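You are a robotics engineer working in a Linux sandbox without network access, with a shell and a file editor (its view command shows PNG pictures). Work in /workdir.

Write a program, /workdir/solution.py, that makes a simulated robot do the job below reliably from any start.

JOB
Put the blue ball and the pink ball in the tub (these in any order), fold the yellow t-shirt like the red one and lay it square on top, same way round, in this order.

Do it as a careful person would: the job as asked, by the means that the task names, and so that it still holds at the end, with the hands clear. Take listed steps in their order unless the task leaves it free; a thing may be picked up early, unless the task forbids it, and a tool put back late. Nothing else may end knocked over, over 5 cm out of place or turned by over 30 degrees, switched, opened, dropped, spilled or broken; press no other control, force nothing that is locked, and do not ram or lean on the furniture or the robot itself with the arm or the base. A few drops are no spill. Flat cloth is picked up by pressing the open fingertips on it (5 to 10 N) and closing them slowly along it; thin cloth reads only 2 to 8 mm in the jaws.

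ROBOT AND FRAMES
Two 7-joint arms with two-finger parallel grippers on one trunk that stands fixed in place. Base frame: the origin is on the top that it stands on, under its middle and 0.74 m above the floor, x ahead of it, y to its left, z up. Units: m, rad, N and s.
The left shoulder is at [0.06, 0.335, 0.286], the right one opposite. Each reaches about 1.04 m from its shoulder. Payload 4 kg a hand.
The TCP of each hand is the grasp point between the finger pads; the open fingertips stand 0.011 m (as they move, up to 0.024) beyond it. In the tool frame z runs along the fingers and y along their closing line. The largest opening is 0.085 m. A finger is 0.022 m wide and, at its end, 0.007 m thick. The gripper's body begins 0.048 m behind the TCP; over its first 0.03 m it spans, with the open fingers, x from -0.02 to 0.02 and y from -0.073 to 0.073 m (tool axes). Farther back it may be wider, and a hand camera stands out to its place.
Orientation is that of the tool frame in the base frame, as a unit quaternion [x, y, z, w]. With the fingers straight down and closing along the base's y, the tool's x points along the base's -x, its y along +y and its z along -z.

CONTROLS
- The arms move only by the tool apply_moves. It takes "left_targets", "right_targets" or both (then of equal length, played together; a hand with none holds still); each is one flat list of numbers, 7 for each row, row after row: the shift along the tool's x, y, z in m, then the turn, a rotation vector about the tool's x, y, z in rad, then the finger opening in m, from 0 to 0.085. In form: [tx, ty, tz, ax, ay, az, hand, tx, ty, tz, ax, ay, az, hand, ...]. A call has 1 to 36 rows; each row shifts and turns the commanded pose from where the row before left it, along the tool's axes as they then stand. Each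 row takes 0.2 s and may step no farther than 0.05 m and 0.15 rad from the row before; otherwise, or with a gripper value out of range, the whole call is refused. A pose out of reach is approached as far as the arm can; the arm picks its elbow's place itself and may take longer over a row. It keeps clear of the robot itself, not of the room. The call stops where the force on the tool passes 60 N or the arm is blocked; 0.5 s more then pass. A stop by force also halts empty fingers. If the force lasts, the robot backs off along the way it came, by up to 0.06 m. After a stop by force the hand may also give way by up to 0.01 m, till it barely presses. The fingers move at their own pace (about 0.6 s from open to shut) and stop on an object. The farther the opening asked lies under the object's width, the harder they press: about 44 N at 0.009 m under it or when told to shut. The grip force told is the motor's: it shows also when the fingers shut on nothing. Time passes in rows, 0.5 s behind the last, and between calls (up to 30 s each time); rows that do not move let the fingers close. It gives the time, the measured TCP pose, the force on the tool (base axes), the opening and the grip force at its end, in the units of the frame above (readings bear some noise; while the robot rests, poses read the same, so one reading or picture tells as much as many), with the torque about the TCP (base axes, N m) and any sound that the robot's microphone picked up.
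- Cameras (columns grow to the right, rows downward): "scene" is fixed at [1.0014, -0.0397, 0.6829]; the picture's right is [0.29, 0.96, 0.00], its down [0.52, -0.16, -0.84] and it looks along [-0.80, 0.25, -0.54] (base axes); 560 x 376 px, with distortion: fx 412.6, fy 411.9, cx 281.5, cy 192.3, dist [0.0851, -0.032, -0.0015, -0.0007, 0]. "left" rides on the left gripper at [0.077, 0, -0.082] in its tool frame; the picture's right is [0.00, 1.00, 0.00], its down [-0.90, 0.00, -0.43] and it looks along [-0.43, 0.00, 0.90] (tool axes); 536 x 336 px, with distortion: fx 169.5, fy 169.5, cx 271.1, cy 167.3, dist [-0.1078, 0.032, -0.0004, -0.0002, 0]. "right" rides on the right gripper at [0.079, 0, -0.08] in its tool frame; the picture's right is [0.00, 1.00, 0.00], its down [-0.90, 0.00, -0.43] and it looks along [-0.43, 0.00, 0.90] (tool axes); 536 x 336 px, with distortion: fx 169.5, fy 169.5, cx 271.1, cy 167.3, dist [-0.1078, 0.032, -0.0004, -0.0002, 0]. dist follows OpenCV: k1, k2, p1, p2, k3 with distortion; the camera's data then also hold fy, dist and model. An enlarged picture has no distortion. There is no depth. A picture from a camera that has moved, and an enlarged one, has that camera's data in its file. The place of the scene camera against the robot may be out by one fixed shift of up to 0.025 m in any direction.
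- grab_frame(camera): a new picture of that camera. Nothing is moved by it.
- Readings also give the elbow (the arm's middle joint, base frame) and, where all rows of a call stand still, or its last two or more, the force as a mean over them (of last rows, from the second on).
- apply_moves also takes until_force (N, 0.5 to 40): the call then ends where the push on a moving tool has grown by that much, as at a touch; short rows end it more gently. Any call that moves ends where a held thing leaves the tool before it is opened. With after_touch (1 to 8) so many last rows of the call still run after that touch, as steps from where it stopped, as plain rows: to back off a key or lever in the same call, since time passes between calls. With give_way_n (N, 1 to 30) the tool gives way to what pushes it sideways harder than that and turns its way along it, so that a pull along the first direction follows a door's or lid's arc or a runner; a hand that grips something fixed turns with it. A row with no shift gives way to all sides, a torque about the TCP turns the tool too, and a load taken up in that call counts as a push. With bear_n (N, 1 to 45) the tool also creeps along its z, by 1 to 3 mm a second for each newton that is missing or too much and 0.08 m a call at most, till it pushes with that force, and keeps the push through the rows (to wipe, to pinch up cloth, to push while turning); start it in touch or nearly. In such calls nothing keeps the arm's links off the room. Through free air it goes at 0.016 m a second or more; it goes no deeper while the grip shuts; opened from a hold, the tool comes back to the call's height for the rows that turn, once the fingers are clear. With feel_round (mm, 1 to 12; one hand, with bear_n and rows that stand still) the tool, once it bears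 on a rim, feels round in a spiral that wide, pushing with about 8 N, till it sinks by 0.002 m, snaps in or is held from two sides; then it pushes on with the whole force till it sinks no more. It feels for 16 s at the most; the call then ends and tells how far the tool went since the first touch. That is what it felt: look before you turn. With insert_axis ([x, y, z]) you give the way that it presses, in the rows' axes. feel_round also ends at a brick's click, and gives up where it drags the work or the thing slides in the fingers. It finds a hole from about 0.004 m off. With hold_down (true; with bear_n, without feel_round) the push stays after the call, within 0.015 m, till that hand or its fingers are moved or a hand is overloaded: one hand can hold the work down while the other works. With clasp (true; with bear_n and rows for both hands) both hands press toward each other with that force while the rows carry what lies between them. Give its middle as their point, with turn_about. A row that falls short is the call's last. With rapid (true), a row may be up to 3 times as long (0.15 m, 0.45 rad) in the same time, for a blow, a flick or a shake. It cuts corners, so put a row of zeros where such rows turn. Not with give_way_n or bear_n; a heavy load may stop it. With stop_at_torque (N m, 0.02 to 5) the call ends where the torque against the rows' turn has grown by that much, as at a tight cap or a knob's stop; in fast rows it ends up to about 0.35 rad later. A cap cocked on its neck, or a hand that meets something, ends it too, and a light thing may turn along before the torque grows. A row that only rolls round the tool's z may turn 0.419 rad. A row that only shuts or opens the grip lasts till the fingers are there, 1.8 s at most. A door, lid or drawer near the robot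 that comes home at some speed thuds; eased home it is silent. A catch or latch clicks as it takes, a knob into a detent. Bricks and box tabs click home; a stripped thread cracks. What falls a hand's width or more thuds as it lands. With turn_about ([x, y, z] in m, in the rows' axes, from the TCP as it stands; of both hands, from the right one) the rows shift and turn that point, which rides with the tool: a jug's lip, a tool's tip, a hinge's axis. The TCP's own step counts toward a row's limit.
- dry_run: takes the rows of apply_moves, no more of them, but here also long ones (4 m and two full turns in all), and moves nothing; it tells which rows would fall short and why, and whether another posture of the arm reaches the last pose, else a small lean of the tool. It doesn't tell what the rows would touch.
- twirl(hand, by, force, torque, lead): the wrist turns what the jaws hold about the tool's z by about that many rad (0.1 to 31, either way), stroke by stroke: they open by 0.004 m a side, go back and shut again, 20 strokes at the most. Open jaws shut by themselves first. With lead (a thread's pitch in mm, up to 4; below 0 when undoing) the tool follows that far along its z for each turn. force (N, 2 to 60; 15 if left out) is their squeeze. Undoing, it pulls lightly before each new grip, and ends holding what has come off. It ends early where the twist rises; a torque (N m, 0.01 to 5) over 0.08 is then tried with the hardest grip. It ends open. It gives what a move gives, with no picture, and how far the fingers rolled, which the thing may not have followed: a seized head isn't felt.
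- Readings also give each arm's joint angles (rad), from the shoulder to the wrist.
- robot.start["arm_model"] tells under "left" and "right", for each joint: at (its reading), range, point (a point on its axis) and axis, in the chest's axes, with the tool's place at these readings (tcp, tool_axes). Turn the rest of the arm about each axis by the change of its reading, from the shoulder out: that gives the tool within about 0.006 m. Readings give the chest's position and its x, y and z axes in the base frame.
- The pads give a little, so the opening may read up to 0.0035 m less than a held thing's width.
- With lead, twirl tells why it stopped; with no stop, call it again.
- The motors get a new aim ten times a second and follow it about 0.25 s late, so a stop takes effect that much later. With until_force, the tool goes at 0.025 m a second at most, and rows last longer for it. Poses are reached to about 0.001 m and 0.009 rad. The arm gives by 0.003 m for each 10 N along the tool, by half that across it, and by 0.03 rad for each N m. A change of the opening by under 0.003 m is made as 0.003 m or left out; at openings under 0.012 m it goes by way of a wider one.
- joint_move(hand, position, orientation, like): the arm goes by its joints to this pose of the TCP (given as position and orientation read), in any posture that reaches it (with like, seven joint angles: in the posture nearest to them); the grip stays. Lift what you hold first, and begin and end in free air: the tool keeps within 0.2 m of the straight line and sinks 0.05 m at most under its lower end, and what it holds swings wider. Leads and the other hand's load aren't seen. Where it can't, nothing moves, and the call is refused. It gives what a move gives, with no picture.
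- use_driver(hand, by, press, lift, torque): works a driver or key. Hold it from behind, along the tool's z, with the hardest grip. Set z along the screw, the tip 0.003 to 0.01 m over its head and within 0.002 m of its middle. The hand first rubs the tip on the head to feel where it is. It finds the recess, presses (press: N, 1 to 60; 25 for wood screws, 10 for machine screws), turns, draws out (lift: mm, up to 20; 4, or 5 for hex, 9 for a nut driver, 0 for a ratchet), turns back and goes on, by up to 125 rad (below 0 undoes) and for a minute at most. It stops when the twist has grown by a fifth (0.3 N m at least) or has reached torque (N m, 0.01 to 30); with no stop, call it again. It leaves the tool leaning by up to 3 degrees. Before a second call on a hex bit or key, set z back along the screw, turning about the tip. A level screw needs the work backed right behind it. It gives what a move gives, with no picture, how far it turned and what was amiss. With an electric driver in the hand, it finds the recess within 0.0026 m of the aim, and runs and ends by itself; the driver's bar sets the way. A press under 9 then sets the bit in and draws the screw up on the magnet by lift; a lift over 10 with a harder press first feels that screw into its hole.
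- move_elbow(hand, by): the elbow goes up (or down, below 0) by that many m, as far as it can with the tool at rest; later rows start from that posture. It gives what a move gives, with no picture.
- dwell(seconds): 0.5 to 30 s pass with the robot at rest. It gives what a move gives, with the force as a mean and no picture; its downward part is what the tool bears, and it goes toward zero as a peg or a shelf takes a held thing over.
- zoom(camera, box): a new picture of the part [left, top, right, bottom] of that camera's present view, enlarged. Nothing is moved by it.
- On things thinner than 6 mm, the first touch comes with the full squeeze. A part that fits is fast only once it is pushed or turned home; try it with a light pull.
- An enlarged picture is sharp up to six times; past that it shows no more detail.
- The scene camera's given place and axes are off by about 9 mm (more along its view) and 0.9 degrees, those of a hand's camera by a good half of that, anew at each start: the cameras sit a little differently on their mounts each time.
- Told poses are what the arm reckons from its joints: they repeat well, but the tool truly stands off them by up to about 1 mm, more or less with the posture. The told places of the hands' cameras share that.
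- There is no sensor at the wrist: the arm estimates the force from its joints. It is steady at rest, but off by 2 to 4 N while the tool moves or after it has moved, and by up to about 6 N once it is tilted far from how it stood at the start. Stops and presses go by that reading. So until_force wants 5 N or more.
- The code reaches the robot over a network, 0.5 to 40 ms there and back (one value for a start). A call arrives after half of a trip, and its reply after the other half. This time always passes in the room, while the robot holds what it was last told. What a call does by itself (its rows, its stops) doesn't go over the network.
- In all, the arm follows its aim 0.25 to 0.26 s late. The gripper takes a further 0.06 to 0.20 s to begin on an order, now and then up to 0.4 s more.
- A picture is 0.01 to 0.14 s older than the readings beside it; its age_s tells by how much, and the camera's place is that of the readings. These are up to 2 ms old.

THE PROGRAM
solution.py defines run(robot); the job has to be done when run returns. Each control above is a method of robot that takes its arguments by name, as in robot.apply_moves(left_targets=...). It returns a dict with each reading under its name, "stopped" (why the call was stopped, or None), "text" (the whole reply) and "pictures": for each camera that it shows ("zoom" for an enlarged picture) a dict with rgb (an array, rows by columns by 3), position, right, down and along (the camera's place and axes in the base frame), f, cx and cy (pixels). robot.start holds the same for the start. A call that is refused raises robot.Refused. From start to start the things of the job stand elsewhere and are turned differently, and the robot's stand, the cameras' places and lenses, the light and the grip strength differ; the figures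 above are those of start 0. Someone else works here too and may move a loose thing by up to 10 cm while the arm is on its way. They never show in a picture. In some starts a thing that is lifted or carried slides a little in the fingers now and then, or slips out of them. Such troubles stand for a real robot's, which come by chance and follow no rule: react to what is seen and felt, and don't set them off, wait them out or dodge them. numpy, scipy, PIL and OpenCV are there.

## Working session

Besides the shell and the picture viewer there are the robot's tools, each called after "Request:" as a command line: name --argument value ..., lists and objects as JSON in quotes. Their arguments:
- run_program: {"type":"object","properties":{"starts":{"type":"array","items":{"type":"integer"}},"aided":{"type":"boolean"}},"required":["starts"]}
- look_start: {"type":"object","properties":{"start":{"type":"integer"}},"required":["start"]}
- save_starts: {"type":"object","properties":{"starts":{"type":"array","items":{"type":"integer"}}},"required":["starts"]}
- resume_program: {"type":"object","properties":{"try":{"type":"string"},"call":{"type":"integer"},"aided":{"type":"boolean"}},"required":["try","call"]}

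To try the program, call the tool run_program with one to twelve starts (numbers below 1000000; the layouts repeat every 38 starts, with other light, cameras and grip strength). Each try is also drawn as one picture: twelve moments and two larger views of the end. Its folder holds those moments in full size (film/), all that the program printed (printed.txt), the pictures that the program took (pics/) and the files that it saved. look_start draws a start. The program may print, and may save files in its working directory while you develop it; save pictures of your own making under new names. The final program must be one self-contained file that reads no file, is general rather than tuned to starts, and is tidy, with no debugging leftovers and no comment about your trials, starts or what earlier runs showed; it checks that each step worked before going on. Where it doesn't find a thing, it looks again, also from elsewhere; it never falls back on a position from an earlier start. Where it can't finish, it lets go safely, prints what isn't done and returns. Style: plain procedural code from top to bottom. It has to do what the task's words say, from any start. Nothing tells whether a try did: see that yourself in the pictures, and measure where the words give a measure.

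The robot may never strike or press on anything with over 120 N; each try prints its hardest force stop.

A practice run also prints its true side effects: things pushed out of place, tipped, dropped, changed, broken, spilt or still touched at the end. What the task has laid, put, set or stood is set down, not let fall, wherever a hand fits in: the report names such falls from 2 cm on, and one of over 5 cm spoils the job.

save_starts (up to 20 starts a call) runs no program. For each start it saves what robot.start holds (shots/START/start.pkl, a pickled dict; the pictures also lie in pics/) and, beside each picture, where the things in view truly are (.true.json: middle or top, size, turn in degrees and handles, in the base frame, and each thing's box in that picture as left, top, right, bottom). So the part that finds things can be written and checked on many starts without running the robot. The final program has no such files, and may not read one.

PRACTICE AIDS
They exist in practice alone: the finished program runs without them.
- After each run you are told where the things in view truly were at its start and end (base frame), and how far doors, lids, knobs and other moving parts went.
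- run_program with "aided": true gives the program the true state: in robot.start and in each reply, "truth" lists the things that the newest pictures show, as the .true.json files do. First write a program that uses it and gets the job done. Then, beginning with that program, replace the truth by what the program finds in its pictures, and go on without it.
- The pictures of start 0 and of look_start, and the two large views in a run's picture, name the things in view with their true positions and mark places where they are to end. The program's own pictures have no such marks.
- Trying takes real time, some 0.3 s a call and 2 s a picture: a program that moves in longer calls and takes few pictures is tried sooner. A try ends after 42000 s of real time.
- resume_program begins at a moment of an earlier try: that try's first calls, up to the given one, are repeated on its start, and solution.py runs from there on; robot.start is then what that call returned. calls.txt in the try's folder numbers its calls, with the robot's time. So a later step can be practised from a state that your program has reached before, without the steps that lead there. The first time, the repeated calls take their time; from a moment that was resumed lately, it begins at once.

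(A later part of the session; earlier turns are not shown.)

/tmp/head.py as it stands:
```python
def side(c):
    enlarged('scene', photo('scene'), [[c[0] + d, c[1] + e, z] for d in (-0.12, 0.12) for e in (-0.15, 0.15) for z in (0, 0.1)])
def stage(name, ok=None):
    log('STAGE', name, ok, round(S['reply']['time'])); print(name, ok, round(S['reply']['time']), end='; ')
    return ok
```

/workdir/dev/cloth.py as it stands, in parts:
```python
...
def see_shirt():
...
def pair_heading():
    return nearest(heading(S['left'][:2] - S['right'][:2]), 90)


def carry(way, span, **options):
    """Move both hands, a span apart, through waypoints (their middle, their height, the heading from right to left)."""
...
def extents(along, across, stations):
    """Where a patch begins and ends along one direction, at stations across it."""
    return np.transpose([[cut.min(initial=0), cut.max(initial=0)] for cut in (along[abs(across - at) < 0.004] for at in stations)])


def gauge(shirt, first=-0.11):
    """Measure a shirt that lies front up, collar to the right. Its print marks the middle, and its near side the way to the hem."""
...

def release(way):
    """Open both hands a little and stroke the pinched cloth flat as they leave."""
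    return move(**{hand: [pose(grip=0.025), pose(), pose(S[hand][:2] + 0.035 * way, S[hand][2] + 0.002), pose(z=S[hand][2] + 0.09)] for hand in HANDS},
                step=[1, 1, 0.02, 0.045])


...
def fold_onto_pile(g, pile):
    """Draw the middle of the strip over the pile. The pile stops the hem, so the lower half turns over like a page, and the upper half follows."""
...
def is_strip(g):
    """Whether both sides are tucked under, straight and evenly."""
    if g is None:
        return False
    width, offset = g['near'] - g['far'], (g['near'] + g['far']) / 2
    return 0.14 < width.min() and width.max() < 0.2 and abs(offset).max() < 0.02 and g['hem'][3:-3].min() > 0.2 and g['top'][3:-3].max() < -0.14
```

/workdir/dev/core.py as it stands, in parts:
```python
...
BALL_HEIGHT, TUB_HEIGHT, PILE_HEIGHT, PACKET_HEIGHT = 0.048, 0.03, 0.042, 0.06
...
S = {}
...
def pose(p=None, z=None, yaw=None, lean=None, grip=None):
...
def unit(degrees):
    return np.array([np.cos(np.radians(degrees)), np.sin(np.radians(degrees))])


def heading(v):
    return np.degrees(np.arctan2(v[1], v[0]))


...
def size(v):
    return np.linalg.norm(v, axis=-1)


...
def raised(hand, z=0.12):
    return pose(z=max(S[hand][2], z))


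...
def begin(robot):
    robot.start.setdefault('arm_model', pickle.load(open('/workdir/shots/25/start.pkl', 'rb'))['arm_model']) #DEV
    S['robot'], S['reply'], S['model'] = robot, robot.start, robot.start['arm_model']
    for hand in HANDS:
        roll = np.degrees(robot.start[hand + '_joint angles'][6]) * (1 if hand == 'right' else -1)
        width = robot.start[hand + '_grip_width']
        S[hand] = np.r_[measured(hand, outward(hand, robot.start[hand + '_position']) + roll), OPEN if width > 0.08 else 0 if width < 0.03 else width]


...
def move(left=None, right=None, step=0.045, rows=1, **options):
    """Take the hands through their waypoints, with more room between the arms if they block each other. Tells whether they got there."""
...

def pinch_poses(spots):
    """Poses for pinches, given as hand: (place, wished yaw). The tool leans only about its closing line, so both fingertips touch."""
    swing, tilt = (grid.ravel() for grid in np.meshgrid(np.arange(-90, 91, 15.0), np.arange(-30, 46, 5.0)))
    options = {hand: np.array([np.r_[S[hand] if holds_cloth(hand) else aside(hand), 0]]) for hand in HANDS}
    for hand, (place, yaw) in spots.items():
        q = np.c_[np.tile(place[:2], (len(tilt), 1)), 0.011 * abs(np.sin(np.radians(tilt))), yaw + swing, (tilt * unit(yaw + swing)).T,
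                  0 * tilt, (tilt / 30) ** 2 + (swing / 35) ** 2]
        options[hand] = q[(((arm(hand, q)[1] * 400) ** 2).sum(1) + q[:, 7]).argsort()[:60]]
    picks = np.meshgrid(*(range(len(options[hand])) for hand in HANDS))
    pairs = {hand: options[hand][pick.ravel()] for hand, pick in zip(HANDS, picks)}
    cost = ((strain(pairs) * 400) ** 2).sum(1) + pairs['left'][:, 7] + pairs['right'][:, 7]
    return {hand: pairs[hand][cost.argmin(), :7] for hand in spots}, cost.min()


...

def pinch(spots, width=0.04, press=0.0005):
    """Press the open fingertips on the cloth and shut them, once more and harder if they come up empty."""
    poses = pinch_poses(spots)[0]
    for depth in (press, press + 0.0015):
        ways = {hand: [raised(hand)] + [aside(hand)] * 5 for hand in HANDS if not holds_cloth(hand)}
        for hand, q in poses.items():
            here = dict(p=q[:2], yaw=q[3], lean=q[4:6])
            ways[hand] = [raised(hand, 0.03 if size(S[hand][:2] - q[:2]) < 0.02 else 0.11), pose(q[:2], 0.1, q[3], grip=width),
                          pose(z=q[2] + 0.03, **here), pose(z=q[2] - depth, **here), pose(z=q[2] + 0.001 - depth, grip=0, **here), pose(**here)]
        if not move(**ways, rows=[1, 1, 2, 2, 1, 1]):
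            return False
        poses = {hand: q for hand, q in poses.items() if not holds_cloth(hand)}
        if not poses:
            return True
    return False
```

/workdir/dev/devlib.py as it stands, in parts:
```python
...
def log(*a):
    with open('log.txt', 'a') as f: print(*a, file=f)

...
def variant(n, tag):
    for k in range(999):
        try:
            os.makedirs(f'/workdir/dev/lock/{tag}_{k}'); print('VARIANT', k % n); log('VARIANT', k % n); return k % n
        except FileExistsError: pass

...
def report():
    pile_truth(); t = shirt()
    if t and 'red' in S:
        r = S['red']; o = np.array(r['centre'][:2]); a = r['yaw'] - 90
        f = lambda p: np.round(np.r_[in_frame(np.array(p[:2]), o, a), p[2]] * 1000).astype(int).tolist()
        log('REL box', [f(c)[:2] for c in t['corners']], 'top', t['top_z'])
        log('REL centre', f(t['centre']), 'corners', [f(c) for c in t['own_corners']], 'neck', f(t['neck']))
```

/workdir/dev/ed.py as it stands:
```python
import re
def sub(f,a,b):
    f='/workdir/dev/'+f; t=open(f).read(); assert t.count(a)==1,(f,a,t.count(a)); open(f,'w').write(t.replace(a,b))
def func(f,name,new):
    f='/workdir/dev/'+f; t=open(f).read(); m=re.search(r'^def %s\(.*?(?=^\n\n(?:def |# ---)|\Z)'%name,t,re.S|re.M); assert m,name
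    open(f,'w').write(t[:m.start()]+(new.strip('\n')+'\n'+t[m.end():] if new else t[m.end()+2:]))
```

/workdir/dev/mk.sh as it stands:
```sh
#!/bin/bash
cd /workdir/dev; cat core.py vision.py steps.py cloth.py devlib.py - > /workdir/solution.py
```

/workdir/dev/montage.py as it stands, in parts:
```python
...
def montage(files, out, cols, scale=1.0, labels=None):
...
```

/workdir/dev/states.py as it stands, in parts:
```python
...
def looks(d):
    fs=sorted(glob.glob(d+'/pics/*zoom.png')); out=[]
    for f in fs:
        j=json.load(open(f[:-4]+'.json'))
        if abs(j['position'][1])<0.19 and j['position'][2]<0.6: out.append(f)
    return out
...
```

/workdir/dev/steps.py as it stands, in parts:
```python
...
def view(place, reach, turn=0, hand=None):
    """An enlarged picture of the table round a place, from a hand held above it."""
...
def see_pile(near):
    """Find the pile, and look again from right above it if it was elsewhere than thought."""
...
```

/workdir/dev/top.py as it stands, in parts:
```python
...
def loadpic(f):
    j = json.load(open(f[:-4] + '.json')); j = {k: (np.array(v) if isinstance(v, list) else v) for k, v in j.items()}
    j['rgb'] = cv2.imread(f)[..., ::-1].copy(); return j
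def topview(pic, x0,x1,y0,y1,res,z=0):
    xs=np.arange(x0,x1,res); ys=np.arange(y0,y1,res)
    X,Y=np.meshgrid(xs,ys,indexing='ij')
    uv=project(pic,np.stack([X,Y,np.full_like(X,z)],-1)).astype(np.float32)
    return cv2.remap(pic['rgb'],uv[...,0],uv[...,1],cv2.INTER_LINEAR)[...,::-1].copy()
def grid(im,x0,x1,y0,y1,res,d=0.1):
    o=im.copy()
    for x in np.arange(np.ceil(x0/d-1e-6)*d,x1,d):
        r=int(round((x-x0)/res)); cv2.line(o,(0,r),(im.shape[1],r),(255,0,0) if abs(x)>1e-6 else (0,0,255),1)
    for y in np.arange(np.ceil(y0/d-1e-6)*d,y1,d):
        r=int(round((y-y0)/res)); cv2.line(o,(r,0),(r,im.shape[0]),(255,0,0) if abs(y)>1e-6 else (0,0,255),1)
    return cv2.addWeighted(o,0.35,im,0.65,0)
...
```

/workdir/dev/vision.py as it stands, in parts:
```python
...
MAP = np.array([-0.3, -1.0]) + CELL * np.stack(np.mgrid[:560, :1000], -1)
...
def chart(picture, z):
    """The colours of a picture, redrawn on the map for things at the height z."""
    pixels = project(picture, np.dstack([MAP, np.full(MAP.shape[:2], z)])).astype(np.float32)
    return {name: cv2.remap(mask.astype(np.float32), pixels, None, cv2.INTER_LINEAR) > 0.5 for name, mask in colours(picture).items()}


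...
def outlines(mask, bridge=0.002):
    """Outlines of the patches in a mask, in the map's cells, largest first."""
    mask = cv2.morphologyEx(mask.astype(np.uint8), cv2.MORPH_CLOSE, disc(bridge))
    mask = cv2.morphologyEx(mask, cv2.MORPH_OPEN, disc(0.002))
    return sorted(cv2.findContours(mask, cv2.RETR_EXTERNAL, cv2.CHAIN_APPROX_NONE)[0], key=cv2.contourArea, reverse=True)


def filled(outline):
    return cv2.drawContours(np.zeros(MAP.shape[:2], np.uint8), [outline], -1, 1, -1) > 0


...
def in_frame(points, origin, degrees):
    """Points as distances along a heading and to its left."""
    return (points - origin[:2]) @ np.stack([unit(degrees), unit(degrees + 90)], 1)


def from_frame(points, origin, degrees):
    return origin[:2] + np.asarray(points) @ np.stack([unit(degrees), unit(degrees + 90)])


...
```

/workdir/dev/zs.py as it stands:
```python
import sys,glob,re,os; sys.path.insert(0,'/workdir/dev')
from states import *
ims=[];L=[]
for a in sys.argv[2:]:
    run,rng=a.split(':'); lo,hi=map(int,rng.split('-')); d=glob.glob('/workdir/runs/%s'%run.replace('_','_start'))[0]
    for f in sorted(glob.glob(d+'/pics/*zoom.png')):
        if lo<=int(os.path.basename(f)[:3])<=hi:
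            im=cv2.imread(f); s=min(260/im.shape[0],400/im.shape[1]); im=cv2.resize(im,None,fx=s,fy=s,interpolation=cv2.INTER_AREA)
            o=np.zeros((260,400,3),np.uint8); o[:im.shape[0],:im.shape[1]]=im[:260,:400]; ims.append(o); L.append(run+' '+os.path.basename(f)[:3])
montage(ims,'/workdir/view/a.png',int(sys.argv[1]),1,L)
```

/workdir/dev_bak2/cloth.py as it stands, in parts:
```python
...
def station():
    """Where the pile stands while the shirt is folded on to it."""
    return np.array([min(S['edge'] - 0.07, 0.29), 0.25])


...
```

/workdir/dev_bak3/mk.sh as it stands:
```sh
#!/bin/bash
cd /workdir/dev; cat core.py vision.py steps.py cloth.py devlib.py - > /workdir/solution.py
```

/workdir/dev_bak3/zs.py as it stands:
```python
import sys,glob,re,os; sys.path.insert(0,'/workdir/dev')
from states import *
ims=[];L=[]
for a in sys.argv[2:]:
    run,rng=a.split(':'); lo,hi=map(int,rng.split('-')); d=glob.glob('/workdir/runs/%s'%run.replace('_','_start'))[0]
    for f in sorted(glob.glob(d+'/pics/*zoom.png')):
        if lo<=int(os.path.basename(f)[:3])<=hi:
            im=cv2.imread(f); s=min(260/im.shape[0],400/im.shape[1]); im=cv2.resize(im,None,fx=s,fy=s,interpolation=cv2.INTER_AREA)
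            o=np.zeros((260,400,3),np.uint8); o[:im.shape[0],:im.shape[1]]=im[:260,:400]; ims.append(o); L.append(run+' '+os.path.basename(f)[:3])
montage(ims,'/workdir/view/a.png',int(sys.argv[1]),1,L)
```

View /workdir/view/a.png

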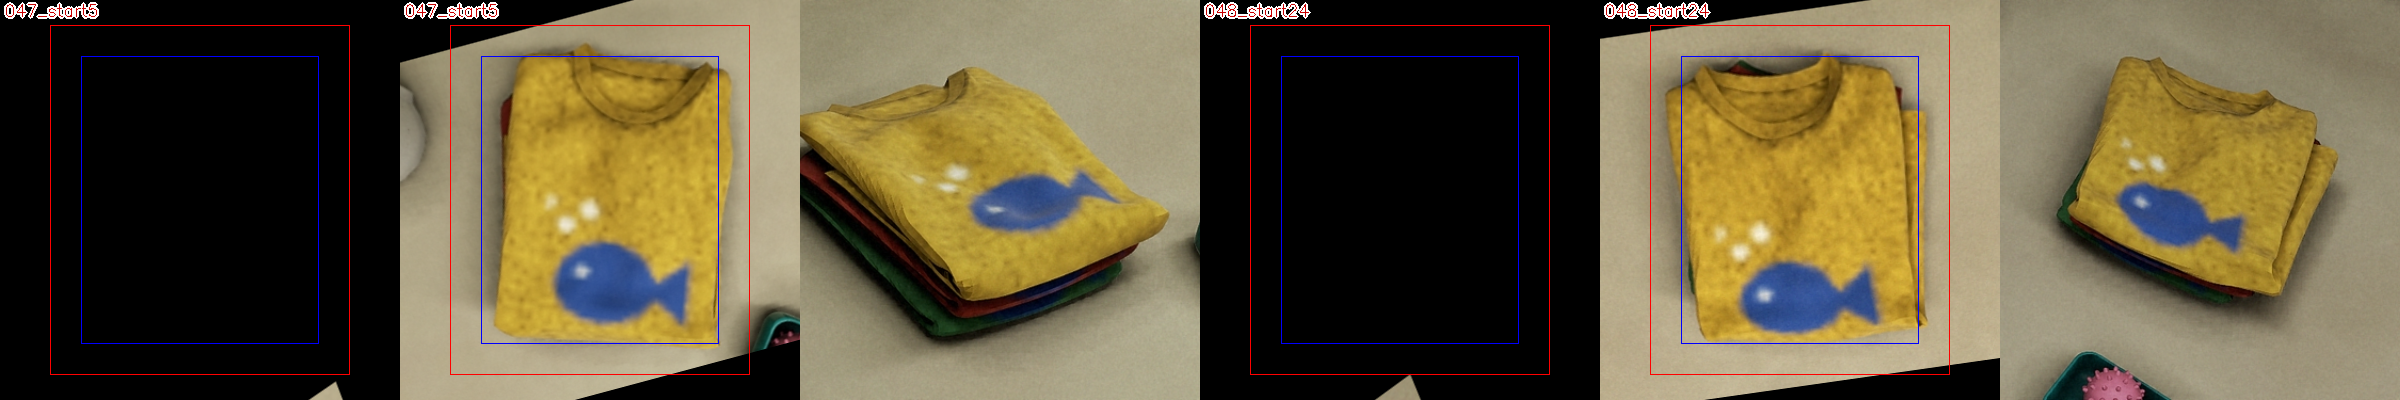

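```bash
cd /workdir; for r in 045 047 048; do awk '/GAUGE/{p=1} p{print} /STAGE page/{exit}' runs/${r}_*/log.txt | grep -E "GAUGE|^     [LR]" | cut -c1-175 | sed 's/F=.*//' | head -7;  grep -m1 SHIRT runs/${r}_*/log.txt; done; python3 - <<'E'
import sys,glob,re; sys.path.insert(0,'/workdir/dev')
from states import *
ims=[];L=[]
for r in ('045','047','048'):
    d=glob.glob('/workdir/runs/%s_*'%r)[0]; f=looks(d)[0]; box=(0.16,0.42,-0.42,0.12); res=0.0009
    ims.append(grid(topview(loadpic(f),*box,res,0.006),*box,res)); L.append(r)
montage(ims,'/workdir/view/a.png',3,1,L)
E
```

```text
GAUGE [ 0.287 -0.177] 90 print 0.0045 hem 245 243 241 239 235 239 0 | top 99 185 179 175 183 193 0 | near 77 77 79 79 79 77 | far 85 87 89 91 93 95 |
     L [0.362, -0.156, 0.004] yaw 0 lean [-25.0, -0.0] err [1.0, 0.0, 2.0] w=0.0045 
     R [0.222, -0.156, 0.004] yaw 135 lean [18.0, -18.0] err [0.0, 1.0, 3.0] w=0.0035 
     L [0.368, 0.29, 0.062] yaw 0 lean [-5.0, -5.0] err [-2.0, 1.0, -1.0] w=0.0045 
     R [0.224, 0.29, 0.062] yaw 135 lean [-4.0, 9.0] err [-1.0, 0.0, 3.0] w=0.0032 
     L [0.368, 0.325, 0.152] yaw 0 lean [-3.0, -8.0] err [-1.0, 2.0, -1.0] w=0.0253 
     R [0.224, 0.325, 0.152] yaw 135 lean [-4.0, 13.0] err [-1.0, -1.0, 3.0] w=0.0253 
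SHIRT [0.289, -0.16, 0.009] [[0.318, 0.066, 0.008], [0.283, 0.06, 0.001], [0.301, -0.246, 0.007], [0.266, -0.266, 0.005]] neck [0.282, -0.349, 0.002] open 0.47 top 0.03
GAUGE [ 0.292 -0.168] 89 print 0.0042 hem 231 233 235 234 238 239 0 | top 163 171 174 168 169 181 0 | near 78 81 82 83 80 83 | far 84 83 84 83 84 83 |
     L [0.363, -0.135, 0.002] yaw 14 lean [-19.0, -5.0] err [-2.0, -4.0, 3.0] w=0.0405 
     R [0.223, -0.133, -0.0] yaw 164 lean [-10.0, 3.0] err [0.0, 1.0, 4.0] w=0.0407 
     L [0.363, -0.135, 0.003] yaw 14 lean [-19.0, -5.0] err [-2.0, -3.0, 4.0] w=0.0024 
     R [0.223, -0.133, 0.001] yaw 164 lean [-10.0, 3.0] err [2.0, 1.0, 5.0] w=0.0056 
     L [0.372, 0.296, 0.062] yaw 15 lean [-4.0, -6.0] err [-2.0, -2.0, -5.0] w=0.0024 
     R [0.228, 0.296, 0.062] yaw 165 lean [-8.0, 10.0] err [1.0, 1.0, 2.0] w=0.0048 
SHIRT [0.287, -0.162, 0.009] [[0.31, 0.056, 0.002], [0.271, 0.067, 0.002], [0.247, -0.209, 0.001], [0.286, -0.265, 0.001]] neck [0.279, -0.352, 0.002] open 0.48 top 0.033
GAUGE [ 0.285 -0.177] 87 print 0.0046 hem 239 239 237 236 236 239 0 | top 22 184 175 173 179 184 0 | near 82 85 84 85 84 83 | far 79 84 87 88 91 95 |
     L [0.361, -0.154, 0.003] yaw -3 lean [-20.0, 1.0] err [-1.0, -4.0, 4.0] w=0.0065 
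     R [0.216, -0.146, 0.004] yaw 147 lean [25.0, -16.0] err [1.0, 1.0, 3.0] w=0.0 
     L [0.361, -0.154, 0.003] yaw -3 lean [-20.0, 1.0] err [-1.0, -4.0, 4.0] w=0.0065 
     R [0.216, -0.146, 0.004] yaw 147 lean [25.0, -16.0] err [1.0, 1.0, 3.0] w=0.0 
     R [0.216, -0.146, 0.003] yaw 147 lean [25.0, -16.0] err [1.0, 2.0, 5.0] w=0.0044 
     L [0.353, 0.296, 0.062] yaw 0 lean [-3.0, -5.0] err [-2.0, -2.0, -4.0] w=0.0051 
SHIRT [0.297, -0.162, 0.008] [[0.34, 0.064, 0.002], [0.288, 0.066, 0.002], [0.255, -0.257, 0.001], [0.275, -0.264, 0.013]] neck [0.289, -0.351, 0.002] open 0.49 top 0.031
```

View /workdir/view/a.png

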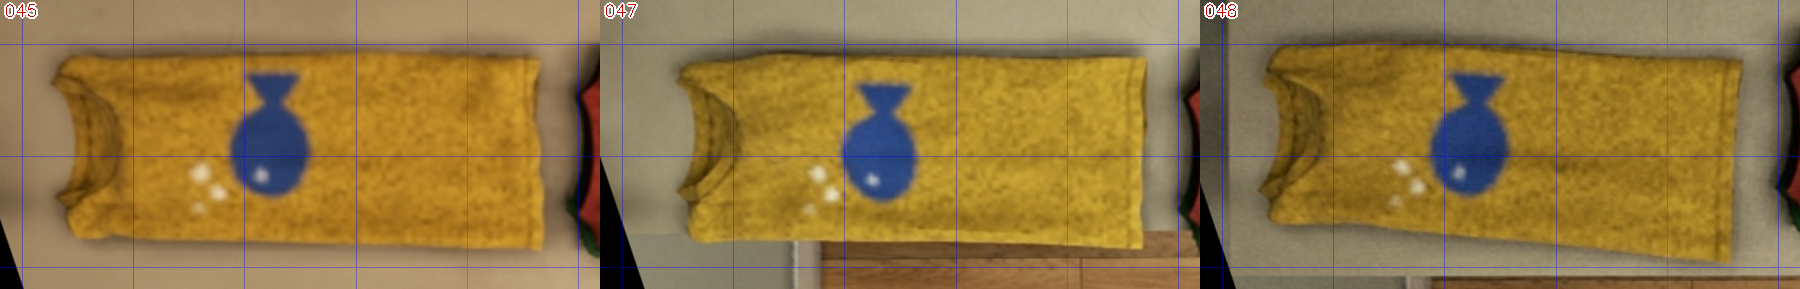

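```bash
cd /workdir/dev; grep -nE " 29[67]\.[0-9]| 30[01]\.[0-9]" ../runs/048_start24/calls.txt | cut -c1-60; grep -nE " 26[1-6]\.[0-9]" ../runs/047_start5/calls.txt | cut -c1-60; python3 - <<'E'
from ed import *
sub('core.py',"def pinch_poses(spots):","def pinch_poses(spots, z=0.0):")
sub('core.py',"0.011 * abs(np.sin(np.radians(tilt))), yaw + swing","z + 0.011 * abs(np.sin(np.radians(tilt))), yaw + swing")
sub('core.py',"def pinch(spots, width=0.04, press=0.0005):","def pinch(spots, width=0.04, press=0.0005, z=0.0):")
sub('core.py',"poses = pinch_poses(spots)[0]","poses = pinch_poses(spots, z)[0]")
sub('core.py',"[raised(hand, 0.03 if size(S[hand][:2] - q[:2]) < 0.02 else 0.11), pose(q[:2], 0.1, q[3], grip=width),","[raised(hand, z + (0.03 if size(S[hand][:2] - q[:2]) < 0.02 else 0.11)), pose(q[:2], z + 0.1, q[3], grip=width),")
open('cloth.py','a').write('''

def gauge_packet(pile):
    """Measure the folded shirt along and across the pile: its sides, its fold and the two tips of its collar."""
    seen = chart(view(pile, 0.24), 0.052)
    found = outlines(seen['yellow'] | seen['blue'], 0.005)
    if not found:
        return None
    u, v = in_frame(MAP[filled(found[0])], pile, pile[2]).T
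    hull = cv2.convexHull(np.c_[u, v].astype(np.float32))[:, 0]
    edges = np.stack([hull, np.roll(hull, 1, 0)], 1)
    tips = max(edges, key=lambda edge: abs(edge[0, 1] - edge[1, 1]) * (edge[:, 0].max() < -0.05))
    far, near = extents(v, u, np.linspace(-0.07, 0.09, 9))
    p = {'tips': tips[tips[:, 1].argsort()], 'far': far, 'near': near, 'fold': extents(u, v, np.linspace(-0.06, 0.06, 5))[1]}
    log('PACK', *(f"{k} {' '.join(map(str, np.round(p[k].ravel() * 1000).astype(int)))} |" for k in p)); report() #DEV
    return p
''')
E
cat /tmp/head.py - > /tmp/b3.py <<'E'
def run(robot):
    begin(robot)
    k = 5 if robot.start['time'] < 280 else 24
    S['edge'] = {5: 0.374, 24: 0.416}[k]; pile = np.array({5: [0.3, 0.216, 90.0], 24: [0.279, 0.216, 90.0]}[k])
    v = variant(2, 'a1')
    p = gauge_packet(pile); F = lambda a: from_frame(a, pile, pile[2])
    neck = p['tips'].mean(0); dv = -neck[1]
    if v == 0:
        at = neck + [0.022, 0]
        if pinch({'right': (F(at), 90)}, 0.03, 0.0, PILE_HEIGHT):
            move(right=[pose(F(at + [0.004, 0]), 0.08), pose(F(at + [0.002, 1.3 * dv]), 0.08), pose(F(at + [-0.005, dv]), 0.05), pose(grip=0.025), pose(), pose(z=0.14)], step=[0.02, 0.015, 0.015, 1, 1, 0.04])
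    else:
        line = heading(p['tips'][1] - p['tips'][0]); at = from_frame([[-0.066, -0.024], [0.066, -0.024]], neck, line)
        if pinch({'left': (F(at[0]), 0), 'right': (F(at[1]), 180)}, 0.028, 0.0, PILE_HEIGHT):
            c = at.mean(0); turn = pair_heading() + np.degrees(-dv / 0.19)
            log('turn', pair_heading(), turn)
            carry([(F(c + [0.005, 0]), 0.09, pair_heading()), (F(c + [0.003, dv]), 0.09, turn), (F(c + [-0.005, dv]), 0.054, turn)], 0.135, step=0.015)
            release(unit(-90) * 0.7)
    gauge_packet(pile); side(pile)
E
./mk.sh < /tmp/b3.py
```

```text
123:123 297.4 s apply_moves
124:124 301.3 s apply_moves
113:113 262.2 s apply_moves
```

Request:
resume_program --try "048_start24" --call 123 --aided true

```text
start 24: the program ran to its end; ended at 328 s after 18 calls; force stops 0; side effects: ld pile was pushed out of place; picture: runs/049_start24/film.png
truly, at the start (base frame, m): blue ball middle [0.311, 0.491, 0.024], turned 176.0 degrees; tub top [0.336, 0.77, 0.004], turned 93.0 degrees; pink ball middle [0.324, 0.64, 0.024], turned -91.0 degrees; yellow t-shirt middle [0.21, 0.036, 0.029], its own corners (two of the hem, then the upper outer ends) [[0.283, 0.018, 0.002], [0.263, 0.042, 0.001], [0.148, 0.041, 0.001], [0.317, 0.041, 0.002]], the middle of its top edge [0.252, -0.02, 0.036], 23% lying open; folded red t-shirt middle [0.105, 0.691, 0.031], turned 87.0 degrees; folded green t-shirt middle [0.095, 0.691, 0.01], turned 84.0 degrees; tub middle [0.336, 0.77, 0.015], turned 93.0 degrees
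truly, at the end (base frame, m): blue ball middle [0.325, 0.949, 0.031], turned -103.0 degrees; tub top [0.335, 0.909, 0.004], turned 93.0 degrees; pink ball middle [0.335, 0.894, 0.029], turned -78.0 degrees; yellow t-shirt middle [0.282, 0.236, 0.055], its own corners (two of the hem, then the upper outer ends) [[0.337, 0.135, 0.047], [0.23, 0.152, 0.046], [0.245, 0.193, 0.049], [0.26, 0.2, 0.056]], the middle of its top edge [0.292, 0.12, 0.052], 29% lying open; folded red t-shirt middle [0.287, 0.22, 0.031], turned 178.0 degrees; folded green t-shirt middle [0.288, 0.209, 0.01], turned 175.0 degrees
VARIANT 0
```

Request:
resume_program --try "048_start24" --call 123 --aided true

```text
start 24: the program ran to its end; ended at 329 s after 17 calls; force stops 0; side effects: ld pile was pushed out of place; picture: runs/050_start24/film.png
truly, at the start (base frame, m): blue ball middle [0.311, 0.491, 0.024], turned 176.0 degrees; tub top [0.336, 0.77, 0.004], turned 93.0 degrees; pink ball middle [0.324, 0.64, 0.024], turned -91.0 degrees; yellow t-shirt middle [0.21, 0.036, 0.029], its own corners (two of the hem, then the upper outer ends) [[0.283, 0.018, 0.002], [0.263, 0.042, 0.001], [0.148, 0.041, 0.001], [0.317, 0.041, 0.002]], the middle of its top edge [0.252, -0.02, 0.036], 23% lying open; folded red t-shirt middle [0.105, 0.691, 0.031], turned 87.0 degrees; folded green t-shirt middle [0.095, 0.691, 0.01], turned 84.0 degrees; tub middle [0.336, 0.77, 0.015], turned 93.0 degrees
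truly, at the end (base frame, m): blue ball middle [0.325, 0.949, 0.031], turned -103.0 degrees; tub top [0.335, 0.909, 0.004], turned 93.0 degrees; pink ball middle [0.335, 0.894, 0.029], turned -78.0 degrees; yellow t-shirt middle [0.281, 0.227, 0.054], its own corners (two of the hem, then the upper outer ends) [[0.345, 0.135, 0.044], [0.23, 0.151, 0.046], [0.243, 0.192, 0.049], [0.25, 0.191, 0.056]], the middle of its top edge [0.287, 0.113, 0.043], 29% lying open; folded red t-shirt middle [0.287, 0.219, 0.031], turned 178.0 degrees; folded green t-shirt middle [0.288, 0.209, 0.01], turned 175.0 degrees
VARIANT 1
```

```bash
cd /workdir; grep -hE "^PACK|^turn|w=0.00" runs/049_*/log.txt runs/050_*/log.txt | cut -c1-200; python3 dev/pack.py 049,050 6
```

```text
PACK tips -86 -57 -102 23 | far -75 -75 -73 -73 -71 -69 -69 -67 -67 | near 89 103 101 99 95 93 95 97 101 | fold 114 118 122 120 112 |
     R [0.296, 0.144, 0.043] yaw 90 lean [0.0, 0.0] err [3.0, 0.0, 1.0] w=0.0021 F=[1.5, 1.4, 4.1] q7=34 elb [-0.02, 0.01, 0.0] j [1.2, 0.8, 0.2]
PACK tips -102 -43 -110 23 | far -87 -89 -87 -85 -85 -85 -81 -81 -83 | near 81 101 101 99 97 97 97 95 95 | fold 112 116 110 116 102 |
PACK tips -86 -57 -102 23 | far -79 -77 -75 -75 -73 -71 -71 -69 -69 | near 89 103 101 99 95 95 95 97 101 | fold 114 118 122 120 112 |
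     L [0.356, 0.158, 0.043] yaw 0 lean [0.0, 0.0] err [2.0, 0.0, 5.0] w=0.0032 F=[-0.7, 2.4, 14.4] q7=27 elb [-0.01, -0.0, 0.0] j [0.6, 0.5, 0.1]
     R [0.227, 0.133, 0.044] yaw 180 lean [5.0, -0.0] err [2.0, 3.0, 2.0] w=0.0032 F=[0.5, 2.0, 6.0] q7=100 elb [0.01, -0.0, 0.0] j [1.2, 0.7, -0.0]
turn 11.309928120611715 6.183463753698874
     L [0.341, 0.148, 0.054] yaw -5 lean [-0.0, -0.0] err [0.0, -0.0, 0.0] w=0.0032 F=[-0.7, 1.1, 1.4] q7=25 elb [0.0, 0.0, 0.0] j [0.6, 0.5, 0.0]
     R [0.207, 0.133, 0.054] yaw 175 lean [4.0, 0.0] err [2.0, 0.0, -1.0] w=0.0029 F=[1.0, 0.5, 1.7] q7=94 elb [0.02, -0.0, 0.0] j [1.3, 0.7, -0.1]
PACK tips -114 -49 -116 47 | far -93 -93 -91 -89 -87 -89 -85 -85 -83 | near 99 101 101 99 97 95 95 95 95 | fold 104 108 110 110 110 |
049_start24 [0.287, 0.22, 0.031] 178.0 REL box [[-80, -109], [112, -80], [109, 104], [-100, 73]] top 0.078 REL centre [18, 3, 54] corners [[-82, -58, 47], [-69, 55, 46], [-27, 41, 49], [-20, 26, 55]] neck [-95, -24, 43]
  seen extents along [-0.104  0.118] across [-0.074  0.112]
049_start24 [0.287, 0.22, 0.031] 178.0 REL box [[-83, -86], [111, -80], [108, 104], [-103, 68]] top 0.086 REL centre [16, 6, 55] corners [[-83, -53, 47], [-70, 55, 46], [-28, 41, 49], [-21, 26, 56]] neck [-100, -8, 52]
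  seen extents along [-0.114  0.114] across [-0.083  0.109]
050_start24 [0.287, 0.22, 0.031] 178.0 REL box [[-80, -109], [112, -80], [109, 104], [-100, 73]] top 0.078 REL centre [18, 3, 54] corners [[-82, -58, 47], [-69, 55, 46], [-27, 41, 49], [-20, 26, 55]] neck [-95, -24, 43]
  seen extents along [-0.103  0.118] across [-0.077  0.112]
050_start24 [0.287, 0.219, 0.031] 178.0 REL box [[-104, -89], [104, -83], [102, 104], [-102, 92]] top 0.08 REL centre [8, 6, 54] corners [[-82, -61, 44], [-70, 55, 46], [-29, 43, 49], [-29, 36, 56]] neck [-106, -4, 43]
  seen extents along [-0.121  0.107] across [-0.088  0.108]
```

View /workdir/view/a.png

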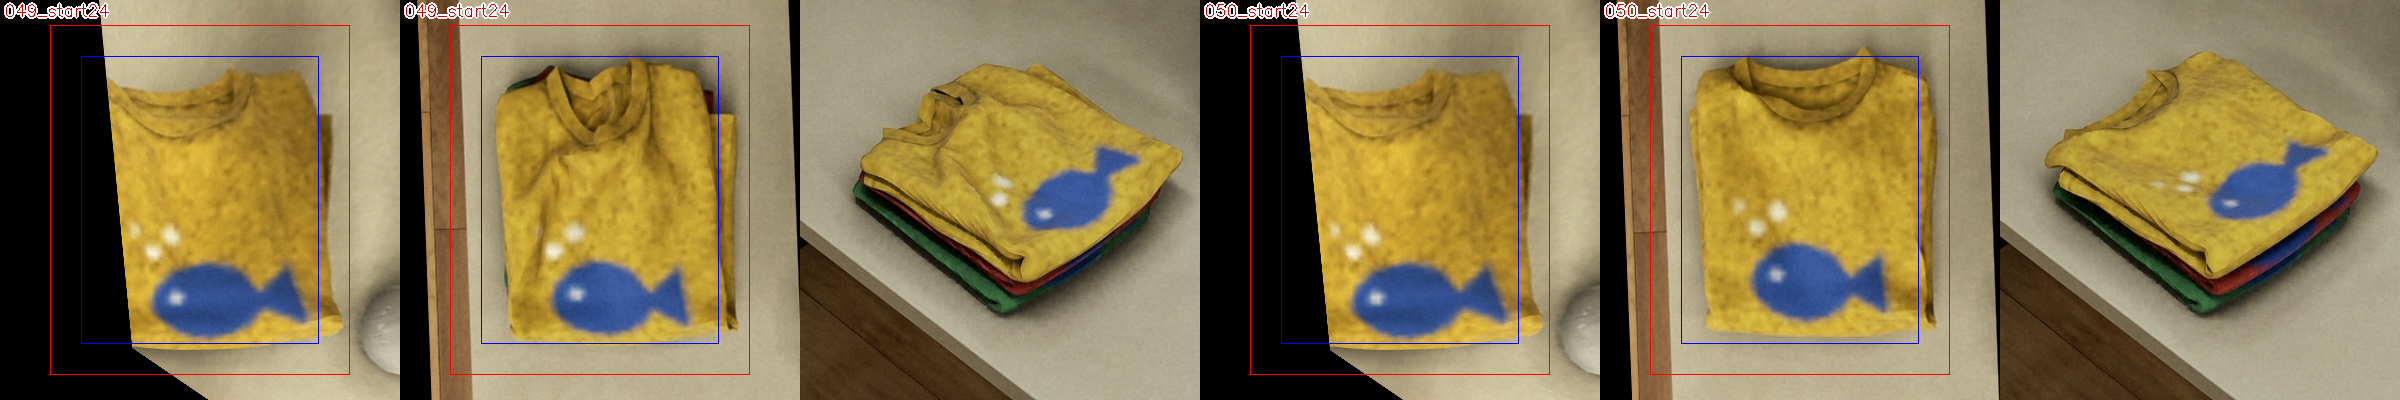

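```bash
cd /workdir; head -12 runs/050_start24/log.txt | cut -c1-250; grep -n -B1 -A4 "SHORT" runs/048_start24/log.txt runs/047_start5/log.txt | grep -vE "SLIDE|RED|GREEN" | cut -c24-200 | head -60
```

```text
VARIANT 1
[t=300.9 n=12 real -0s strain 0.058@38] 
     L [0.271, 0.263, 0.276] yaw 0 lean [-22.0, -53.0] err [14.0, 12.0, -20.0] w=0.0507 F=[3.0, 9.3, -14.2] q7=-44 elb [0.06, 0.01, -0.03] j [-0.4, 0.5, 0.1]
    ['left hand out of reach, approached as far as the arm can: row 11 (row 11: the arm would meet the other arm; short by 0.016 m and 0.0 rad)']
   SHORT
   JOINT left [-0.51, 0.53, 0.0, 1.9, -0.49, 1.71, 0.72] [-0.518, 0.531, -0.005, 1.892, -0.49, 1.705, 0.724] None
[t=306.9 n=12 real 6s strain 0.068@38] 
     L [0.264, 0.257, 0.288] yaw 0 lean [13.0, -55.0] err [20.0, 19.0, -32.0] w=0.05 F=[3.1, 9.0, -12.0] q7=-39 elb [0.17, 0.08, -0.06] j [-0.5, 0.5, -0.0]
    ['left hand out of reach, approached as far as the arm can: row 2 (row 2: the arm would meet the other arm; short by 0.015 m and 0.052 rad)']
   SHORT
   JOINT left [-0.49, 0.54, 0.0, 1.87, -0.48, 1.72, 0.68] [-0.492, 0.541, -0.005, 1.871, -0.475, 1.717, 0.682] None
PACK tips -86 -57 -102 23 | far -79 -77 -75 -75 -73 -71 -71 -69 -69 | near 89 103 101 99 95 95 95 97 101 | fold 114 118 122 120 112 |
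t-38-     L [0.305, 0.688, 0.037] yaw -55 lean [0.0, -0.0] err [-1.0, 1.0, -15.0] w=0.0864 F=[-6.7, 0.8, 11.0] q7=-102 elb [-0.02, 0.02, -0.01] j [-1.1, 0.7, -0.1]
t:39:   SHORT
t-40-[t=250.4 n=3 real 2s strain 0.000@0] stopped in row 3 (left hand): the held thing left the tool; the commanded pose is now the measured one
t-41-     L [0.305, 0.689, 0.102] yaw -55 lean [-1.0, -0.0] err [1.0, -1.0, -31.0] w=0.0851 F=[-0.9, 0.4, -1.3] q7=-103 elb [-0.02, 0.03, -0.02] j [-1.1, 0.6, -0.2]
t-42-    ['stopped in row 3 (left hand): the held thing left the tool; the commanded pose is now the measured one']
t:43:   SHORT
t-44-[t=254.6 n=18 real 3s strain 0.000@0] 
t-45-     L [0.245, 0.666, 0.366] yaw 20 lean [7.0, 3.0] err [-0.0, 1.0, 0.0] w=0.0851 F=[0.0, 0.3, 0.0] q7=-47 elb [-0.0, 0.0, -0.0] j [-1.1, 0.1, 0.0]
t-46-PILE [0.298, 0.687, 4.764, 0.212, 0.176, 0.042]

t-56-     L [0.334, 0.202, 0.037] yaw -10 lean [0.0, -0.0] err [0.0, 2.0, -15.0] w=0.0861 F=[1.8, 5.2, 12.7] q7=-9 elb [-0.0, -0.04, -0.01] j [0.7, 0.5, 0.3]
t:57:   SHORT
t-58-[t=271.3 n=3 real 2s strain 0.000@0] 
t-59-     L [0.334, 0.204, 0.102] yaw -10 lean [0.0, 0.0] err [-2.0, -1.0, -4.0] w=0.0851 F=[1.4, 0.9, -0.2] q7=0 elb [-0.01, -0.04, -0.0] j [0.8, 0.3, 0.4]
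t-60-[t=273.7 n=9 real 2s strain 0.000@0] 
t-61-     L [0.227, 0.21, 0.366] yaw 0 lean [8.0, 0.0] err [-1.0, 1.0, -4.0] w=0.0851 F=[-0.6, -0.5, -1.0] q7=51 elb [0.02, 0.03, -0.0] j [1.0, -0.4, 0.1]

-25-     L [0.337, 0.588, 0.037] yaw 45 lean [0.0, 0.0] err [-2.0, 1.0, -15.0] w=0.086 F=[-4.9, 0.0, 12.5] q7=-5 elb [0.02, -0.0, -0.01] j [-0.7, 0.6, 0.1]
:26:   SHORT
-27-[t=221.7 n=3 real 2s strain 0.000@0] 
-28-     L [0.335, 0.589, 0.101] yaw 45 lean [-0.0, 0.0] err [2.0, -1.0, -4.0] w=0.0848 F=[1.0, -0.7, -0.4] q7=-4 elb [0.01, -0.01, -0.0] j [-0.6, 0.4, 0.2]
-29-[t=224.1 n=9 real 2s strain 0.000@0] 
-30-     L [0.245, 0.534, 0.366] yaw 20 lean [7.0, 3.0] err [0.0, 1.0, -5.0] w=0.0848 F=[0.6, -2.4, 0.1] q7=-31 elb [-0.01, 0.01, -0.0] j [-0.7, -0.2, 0.2]

-41-     L [0.29, 0.21, 0.037] yaw -10 lean [-5.0, 1.0] err [4.0, 3.0, -15.0] w=0.086 F=[1.2, 5.8, 13.2] q7=-23 elb [-0.01, -0.07, -0.02] j [0.8, 0.5, 0.5]
:42:   SHORT
-43-[t=239.6 n=3 real 2s strain 0.000@0] 
-44-     L [0.3, 0.211, 0.102] yaw -10 lean [-4.0, 1.0] err [-2.0, -2.0, -3.0] w=0.0848 F=[0.5, 0.7, -1.7] q7=-8 elb [-0.02, -0.07, -0.01] j [1.0, 0.3, 0.7]
-45-[t=242.2 n=9 real 2s strain 0.000@0] 
-46-     L [0.227, 0.21, 0.366] yaw 0 lean [8.0, 0.0] err [1.0, 1.0, -3.0] w=0.0848 F=[0.8, -0.7, -0.8] q7=56 elb [0.06, 0.05, -0.01] j [1.3, -0.4, 0.3]
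```

```bash
cd /workdir/dev; python3 - <<'E'
from ed import *
sub('core.py',"0 if width < 0.03 else width]","0 if width < 0.012 else width]")
func('cloth.py','gauge_packet','''
def gauge_packet(pile):
    """Measure the folded shirt along and across the pile: its sides, its fold, the tips of its collar and its shoulders."""
    seen = chart(view(pile, 0.26), 0.052)
    found = outlines(seen['yellow'] | seen['blue'], 0.005)
    if not found:
        return None
    patch = in_frame(MAP[filled(found[0])], pile, pile[2])
    hull = cv2.convexHull(patch.astype(np.float32))[:, 0]
    tips = max(np.stack([hull, np.roll(hull, 1, 0)], 1), key=lambda ends: (ends[1, 1] - ends[0, 1]) * (ends[:, 0].max() < -0.05))
    frame = tips.mean(0), heading(tips[1] - tips[0]) - 90
    sides = extents(*in_frame(patch, *frame).T[::-1], [0.026])[:, 0]
    p = {'tips': tips, 'shoulders': from_frame(np.c_[[0.024, 0.024], np.clip(sides + [0.02, -0.02], [-0.085, 0.05], [-0.05, 0.085])], *frame),
         'fold': extents(*patch.T, np.linspace(-0.06, 0.06, 5))[1]}
    p['far'], p['near'] = extents(*patch.T[::-1], np.linspace(-0.07, 0.09, 9))
    log('PACK', *(f"{k} {' '.join(map(str, np.round(p[k].ravel() * 1000).astype(int)))} |" for k in p), np.round(packet_shift(p), 3), is_neat(p)); report() #DEV
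    return p


def packet_shift(p):
    """How far the shoulders should go to lie over the lower half and the pile."""
    upper, middle = p['shoulders'][:, 1].mean(), (p['far'] + p['near']) / 2
    lower = 2 * middle[1:3].mean() - 0.7 * upper - 0.3 * middle[-2:].mean()
    goal = 0.7 * lower + 0.3 * (upper - p['tips'][:, 1].mean())
    return np.array([-np.clip((p['fold'].mean() + p['tips'][:, 0].mean()) / 1.6, 0, 0.025), np.clip(goal, -0.013, 0.013) - upper])


def is_neat(p):
    if p is None:
        return False
    edges = np.r_[abs(p['far'][1:] + 0.089), abs(p['near'][1:] - 0.089), abs(p['fold'] - 0.11), abs(p['tips'][:, 0] + 0.114)]
    ragged = max(np.median(p['far']) - p['far'].min(), p['near'].max() - np.median(p['near']))
    return edges.max() < 0.023 and ragged < 0.013 and abs(p['tips'][:, 1].mean()) < 0.022 and 0.205 < p['fold'].mean() - p['tips'][:, 0].mean() < 0.255


def pinch_shoulders(p, pile):
    far, near = from_frame(p['shoulders'], pile, pile[2])
    done = pinch({'left': (far, pile[2] - 90), 'right': (near, pile[2] + 90)}, 0.028, 0, PILE_HEIGHT)
    return ((far + near) / 2, size(far - near) + 0.003) if done else (None, None)


def square_up(p, pile):
    """Lift the upper half by its shoulders and lay it down straight."""
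    here, span = pinch_shoulders(p, pile)
    if here is None:
        return False
    (along, across), start = packet_shift(p), pair_heading()
    turn = start - np.degrees(across / 0.19)
    way = [([0.005, 0], 0.09, start), ([0.003, across], 0.09, turn), ([along - 0.002, across], 0.054, turn)]
    return carry([(from_frame(shift, here, pile[2]), z, turn) for shift, z, turn in way], span, step=0.015) and release(-0.7 * unit(pile[2]))


def unfold(p, pile):
    """Peel the shirt off the pile by its shoulders, so that it lies as a strip again."""
    here, span = pinch_shoulders(p, pile)
    x = min(station()[0], S['edge'] - 0.088)
    return here is not None and carry([([x, pile[1] + a], z, 0) for a, z in S.get('peel', PEEL)], span, step=0.03) and release(unit(-90))
''')
sub('cloth.py',"\n\n\ndef release","\nPEEL = [(-0.085, 0.11), (-0.13, 0.19), (-0.22, 0.21), (-0.36, 0.15), (-0.5, 0.04), (-0.55, 0.014)]\n\n\ndef release")
E
cat /tmp/head.py - > /tmp/b3.py <<'E'
def run(robot):
    begin(robot)
    k = 5 if robot.start['time'] < 280 else 24
    S['edge'] = {5: 0.374, 24: 0.416}[k]; pile = np.array({5: [0.3, 0.216, 90.0], 24: [0.279, 0.216, 90.0]}[k])
    p = gauge_packet(pile)
    if k == 5:
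        stage('square', square_up(p, pile)); p = gauge_packet(pile)
    stage('unfold', unfold(p, pile))
    g = gauge(see_shirt())
    if not stage('strip', is_strip(g)): return
    pile = see_pile(pile)
    stage('page', fold_onto_pile(g, pile))
    p = gauge_packet(pile)
    if size(packet_shift(p)) > 0.006:
        stage('square', square_up(p, pile)); p = gauge_packet(pile)
    side(pile)
E
./mk.sh < /tmp/b3.py
```

```text
(no output)
```

Request:
resume_program --try "048_start24" --call 123 --aided true

```text
start 24: the program ran to its end; ended at 343 s after 15 calls; force stops 0; side effects: ld pile was pushed out of place; picture: runs/051_start24/film.png
truly, at the start (base frame, m): blue ball middle [0.311, 0.491, 0.024], turned 176.0 degrees; tub top [0.336, 0.77, 0.004], turned 93.0 degrees; pink ball middle [0.324, 0.64, 0.024], turned -91.0 degrees; yellow t-shirt middle [0.21, 0.036, 0.029], its own corners (two of the hem, then the upper outer ends) [[0.283, 0.018, 0.002], [0.263, 0.042, 0.001], [0.148, 0.041, 0.001], [0.317, 0.041, 0.002]], the middle of its top edge [0.252, -0.02, 0.036], 23% lying open; folded red t-shirt middle [0.105, 0.691, 0.031], turned 87.0 degrees; folded green t-shirt middle [0.095, 0.691, 0.01], turned 84.0 degrees; tub middle [0.336, 0.77, 0.015], turned 93.0 degrees
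truly, at the end (base frame, m): blue ball middle [0.325, 0.949, 0.031], turned -103.0 degrees; tub top [0.335, 0.909, 0.004], turned 93.0 degrees; pink ball middle [0.335, 0.894, 0.029], turned -78.0 degrees; yellow t-shirt middle [0.301, -0.168, 0.006], its own corners (two of the hem, then the upper outer ends) [[0.363, 0.054, 0.002], [0.248, 0.047, 0.001], [0.142, -0.213, 0.01], [0.43, -0.195, -0.037]], the middle of its top edge [0.31, -0.369, 0.002], 64% lying open; folded red t-shirt middle [0.287, 0.22, 0.031], turned 178.0 degrees; folded green t-shirt middle [0.288, 0.209, 0.01], turned 175.0 degrees
unfold True 326; strip False 342;
```

Request:
resume_program --try "047_start5" --call 113 --aided true

```text
start 5: the program ran to its end; ended at 327 s after 20 calls; force stops 0; side effects: ld pile was pushed out of place; picture: runs/052_start5/film.png
truly, at the start (base frame, m): blue ball middle [0.294, 0.568, 0.024], turned 117.0 degrees; tub top [0.24, 0.755, 0.004], turned 72.0 degrees; pink ball middle [0.313, 0.384, 0.024], turned 33.0 degrees; yellow t-shirt middle [0.151, -0.091, 0.029], its own corners (two of the hem, then the upper outer ends) [[0.22, -0.059, 0.002], [0.189, -0.053, 0.001], [0.1, -0.125, 0.001], [0.232, -0.02, 0.002]], the middle of its top edge [0.219, -0.108, 0.036], 23% lying open; folded red t-shirt middle [0.106, 0.551, 0.031], turned 99.0 degrees; folded green t-shirt middle [0.094, 0.54, 0.01], turned 96.0 degrees
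truly, at the end (base frame, m): blue ball middle [0.249, 0.767, 0.029], turned -164.0 degrees; tub top [0.24, 0.756, 0.004], turned 73.0 degrees; pink ball middle [0.224, 0.721, 0.028], turned -130.0 degrees; yellow t-shirt middle [0.3, -0.212, 0.006], its own corners (two of the hem, then the upper outer ends) [[0.338, -0.006, 0.005], [0.287, 0.005, 0.002], [0.21, -0.2, 0.013], [0.282, -0.31, 0.001]], the middle of its top edge [0.268, -0.389, 0.002], 52% lying open; folded red t-shirt middle [0.297, 0.211, 0.031], turned 179.0 degrees; folded green t-shirt middle [0.299, 0.201, 0.01], turned 176.0 degrees
square True 287; unfold True 315; strip False 327;
```

```bash
cd /workdir; grep -hE "^PACK|^STAGE|^GAUGE|^REL c|SHORT" runs/051_*/log.txt runs/052_*/log.txt | cut -c1-220; python3 dev/zs.py 6 051_24:0-999 052_5:0-999
```

```text
PACK tips -102 -73 -106 25 | shoulders -78 -83 -83 61 | fold 114 110 114 118 106 | far -103 -101 -101 -95 -91 -89 -89 -85 -85 | near 85 101 101 99 97 97 95 95 95 | [-0.005  0.019] False
REL centre [18, 3, 54] corners [[-82, -58, 47], [-69, 55, 46], [-27, 41, 49], [-20, 26, 55]] neck [-95, -24, 43]
STAGE unfold True 326
GAUGE [ 0.305 -0.187] 81 print 0.0039 hem 75 251 251 240 236 228 222 | top 173 171 175 192 194 186 159 | near 122 149 99 111 122 133 | far 136 141 126 89 79 72 |
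STAGE strip False 342
PACK tips -124 -12 -110 82 | shoulders -105 -48 -86 81 | fold 106 104 98 110 114 | far -72 -80 -80 -80 -78 -78 -82 -84 -86 | near 100 102 102 98 94 90 90 90 88 | [-0.    -0.015] False
REL centre [11, 9, 55] corners [[-57, -19, 53], [-56, 34, 53], [6, 45, 50], [-35, 21, 50]] neck [-116, 33, 42]
STAGE square True 287
PACK tips -116 -24 -116 80 | shoulders -92 -57 -92 78 | fold 100 100 100 102 104 | far -86 -88 -88 -86 -86 -86 -86 -88 -88 | near 88 94 96 92 90 90 90 90 90 | [-0.    -0.016] False
REL centre [2, 4, 55] corners [[-64, -20, 49], [-58, 34, 53], [5, 45, 51], [-44, 16, 50]] neck [-119, 22, 33]
STAGE unfold True 315
GAUGE [ 0.312 -0.24 ] 79 print 0.0041 hem 0 120 242 243 241 236 232 | top 157 161 166 159 159 167 155 | near 111 122 125 107 113 121 | far 106 95 83 70 57 48 |
STAGE strip False 327
```

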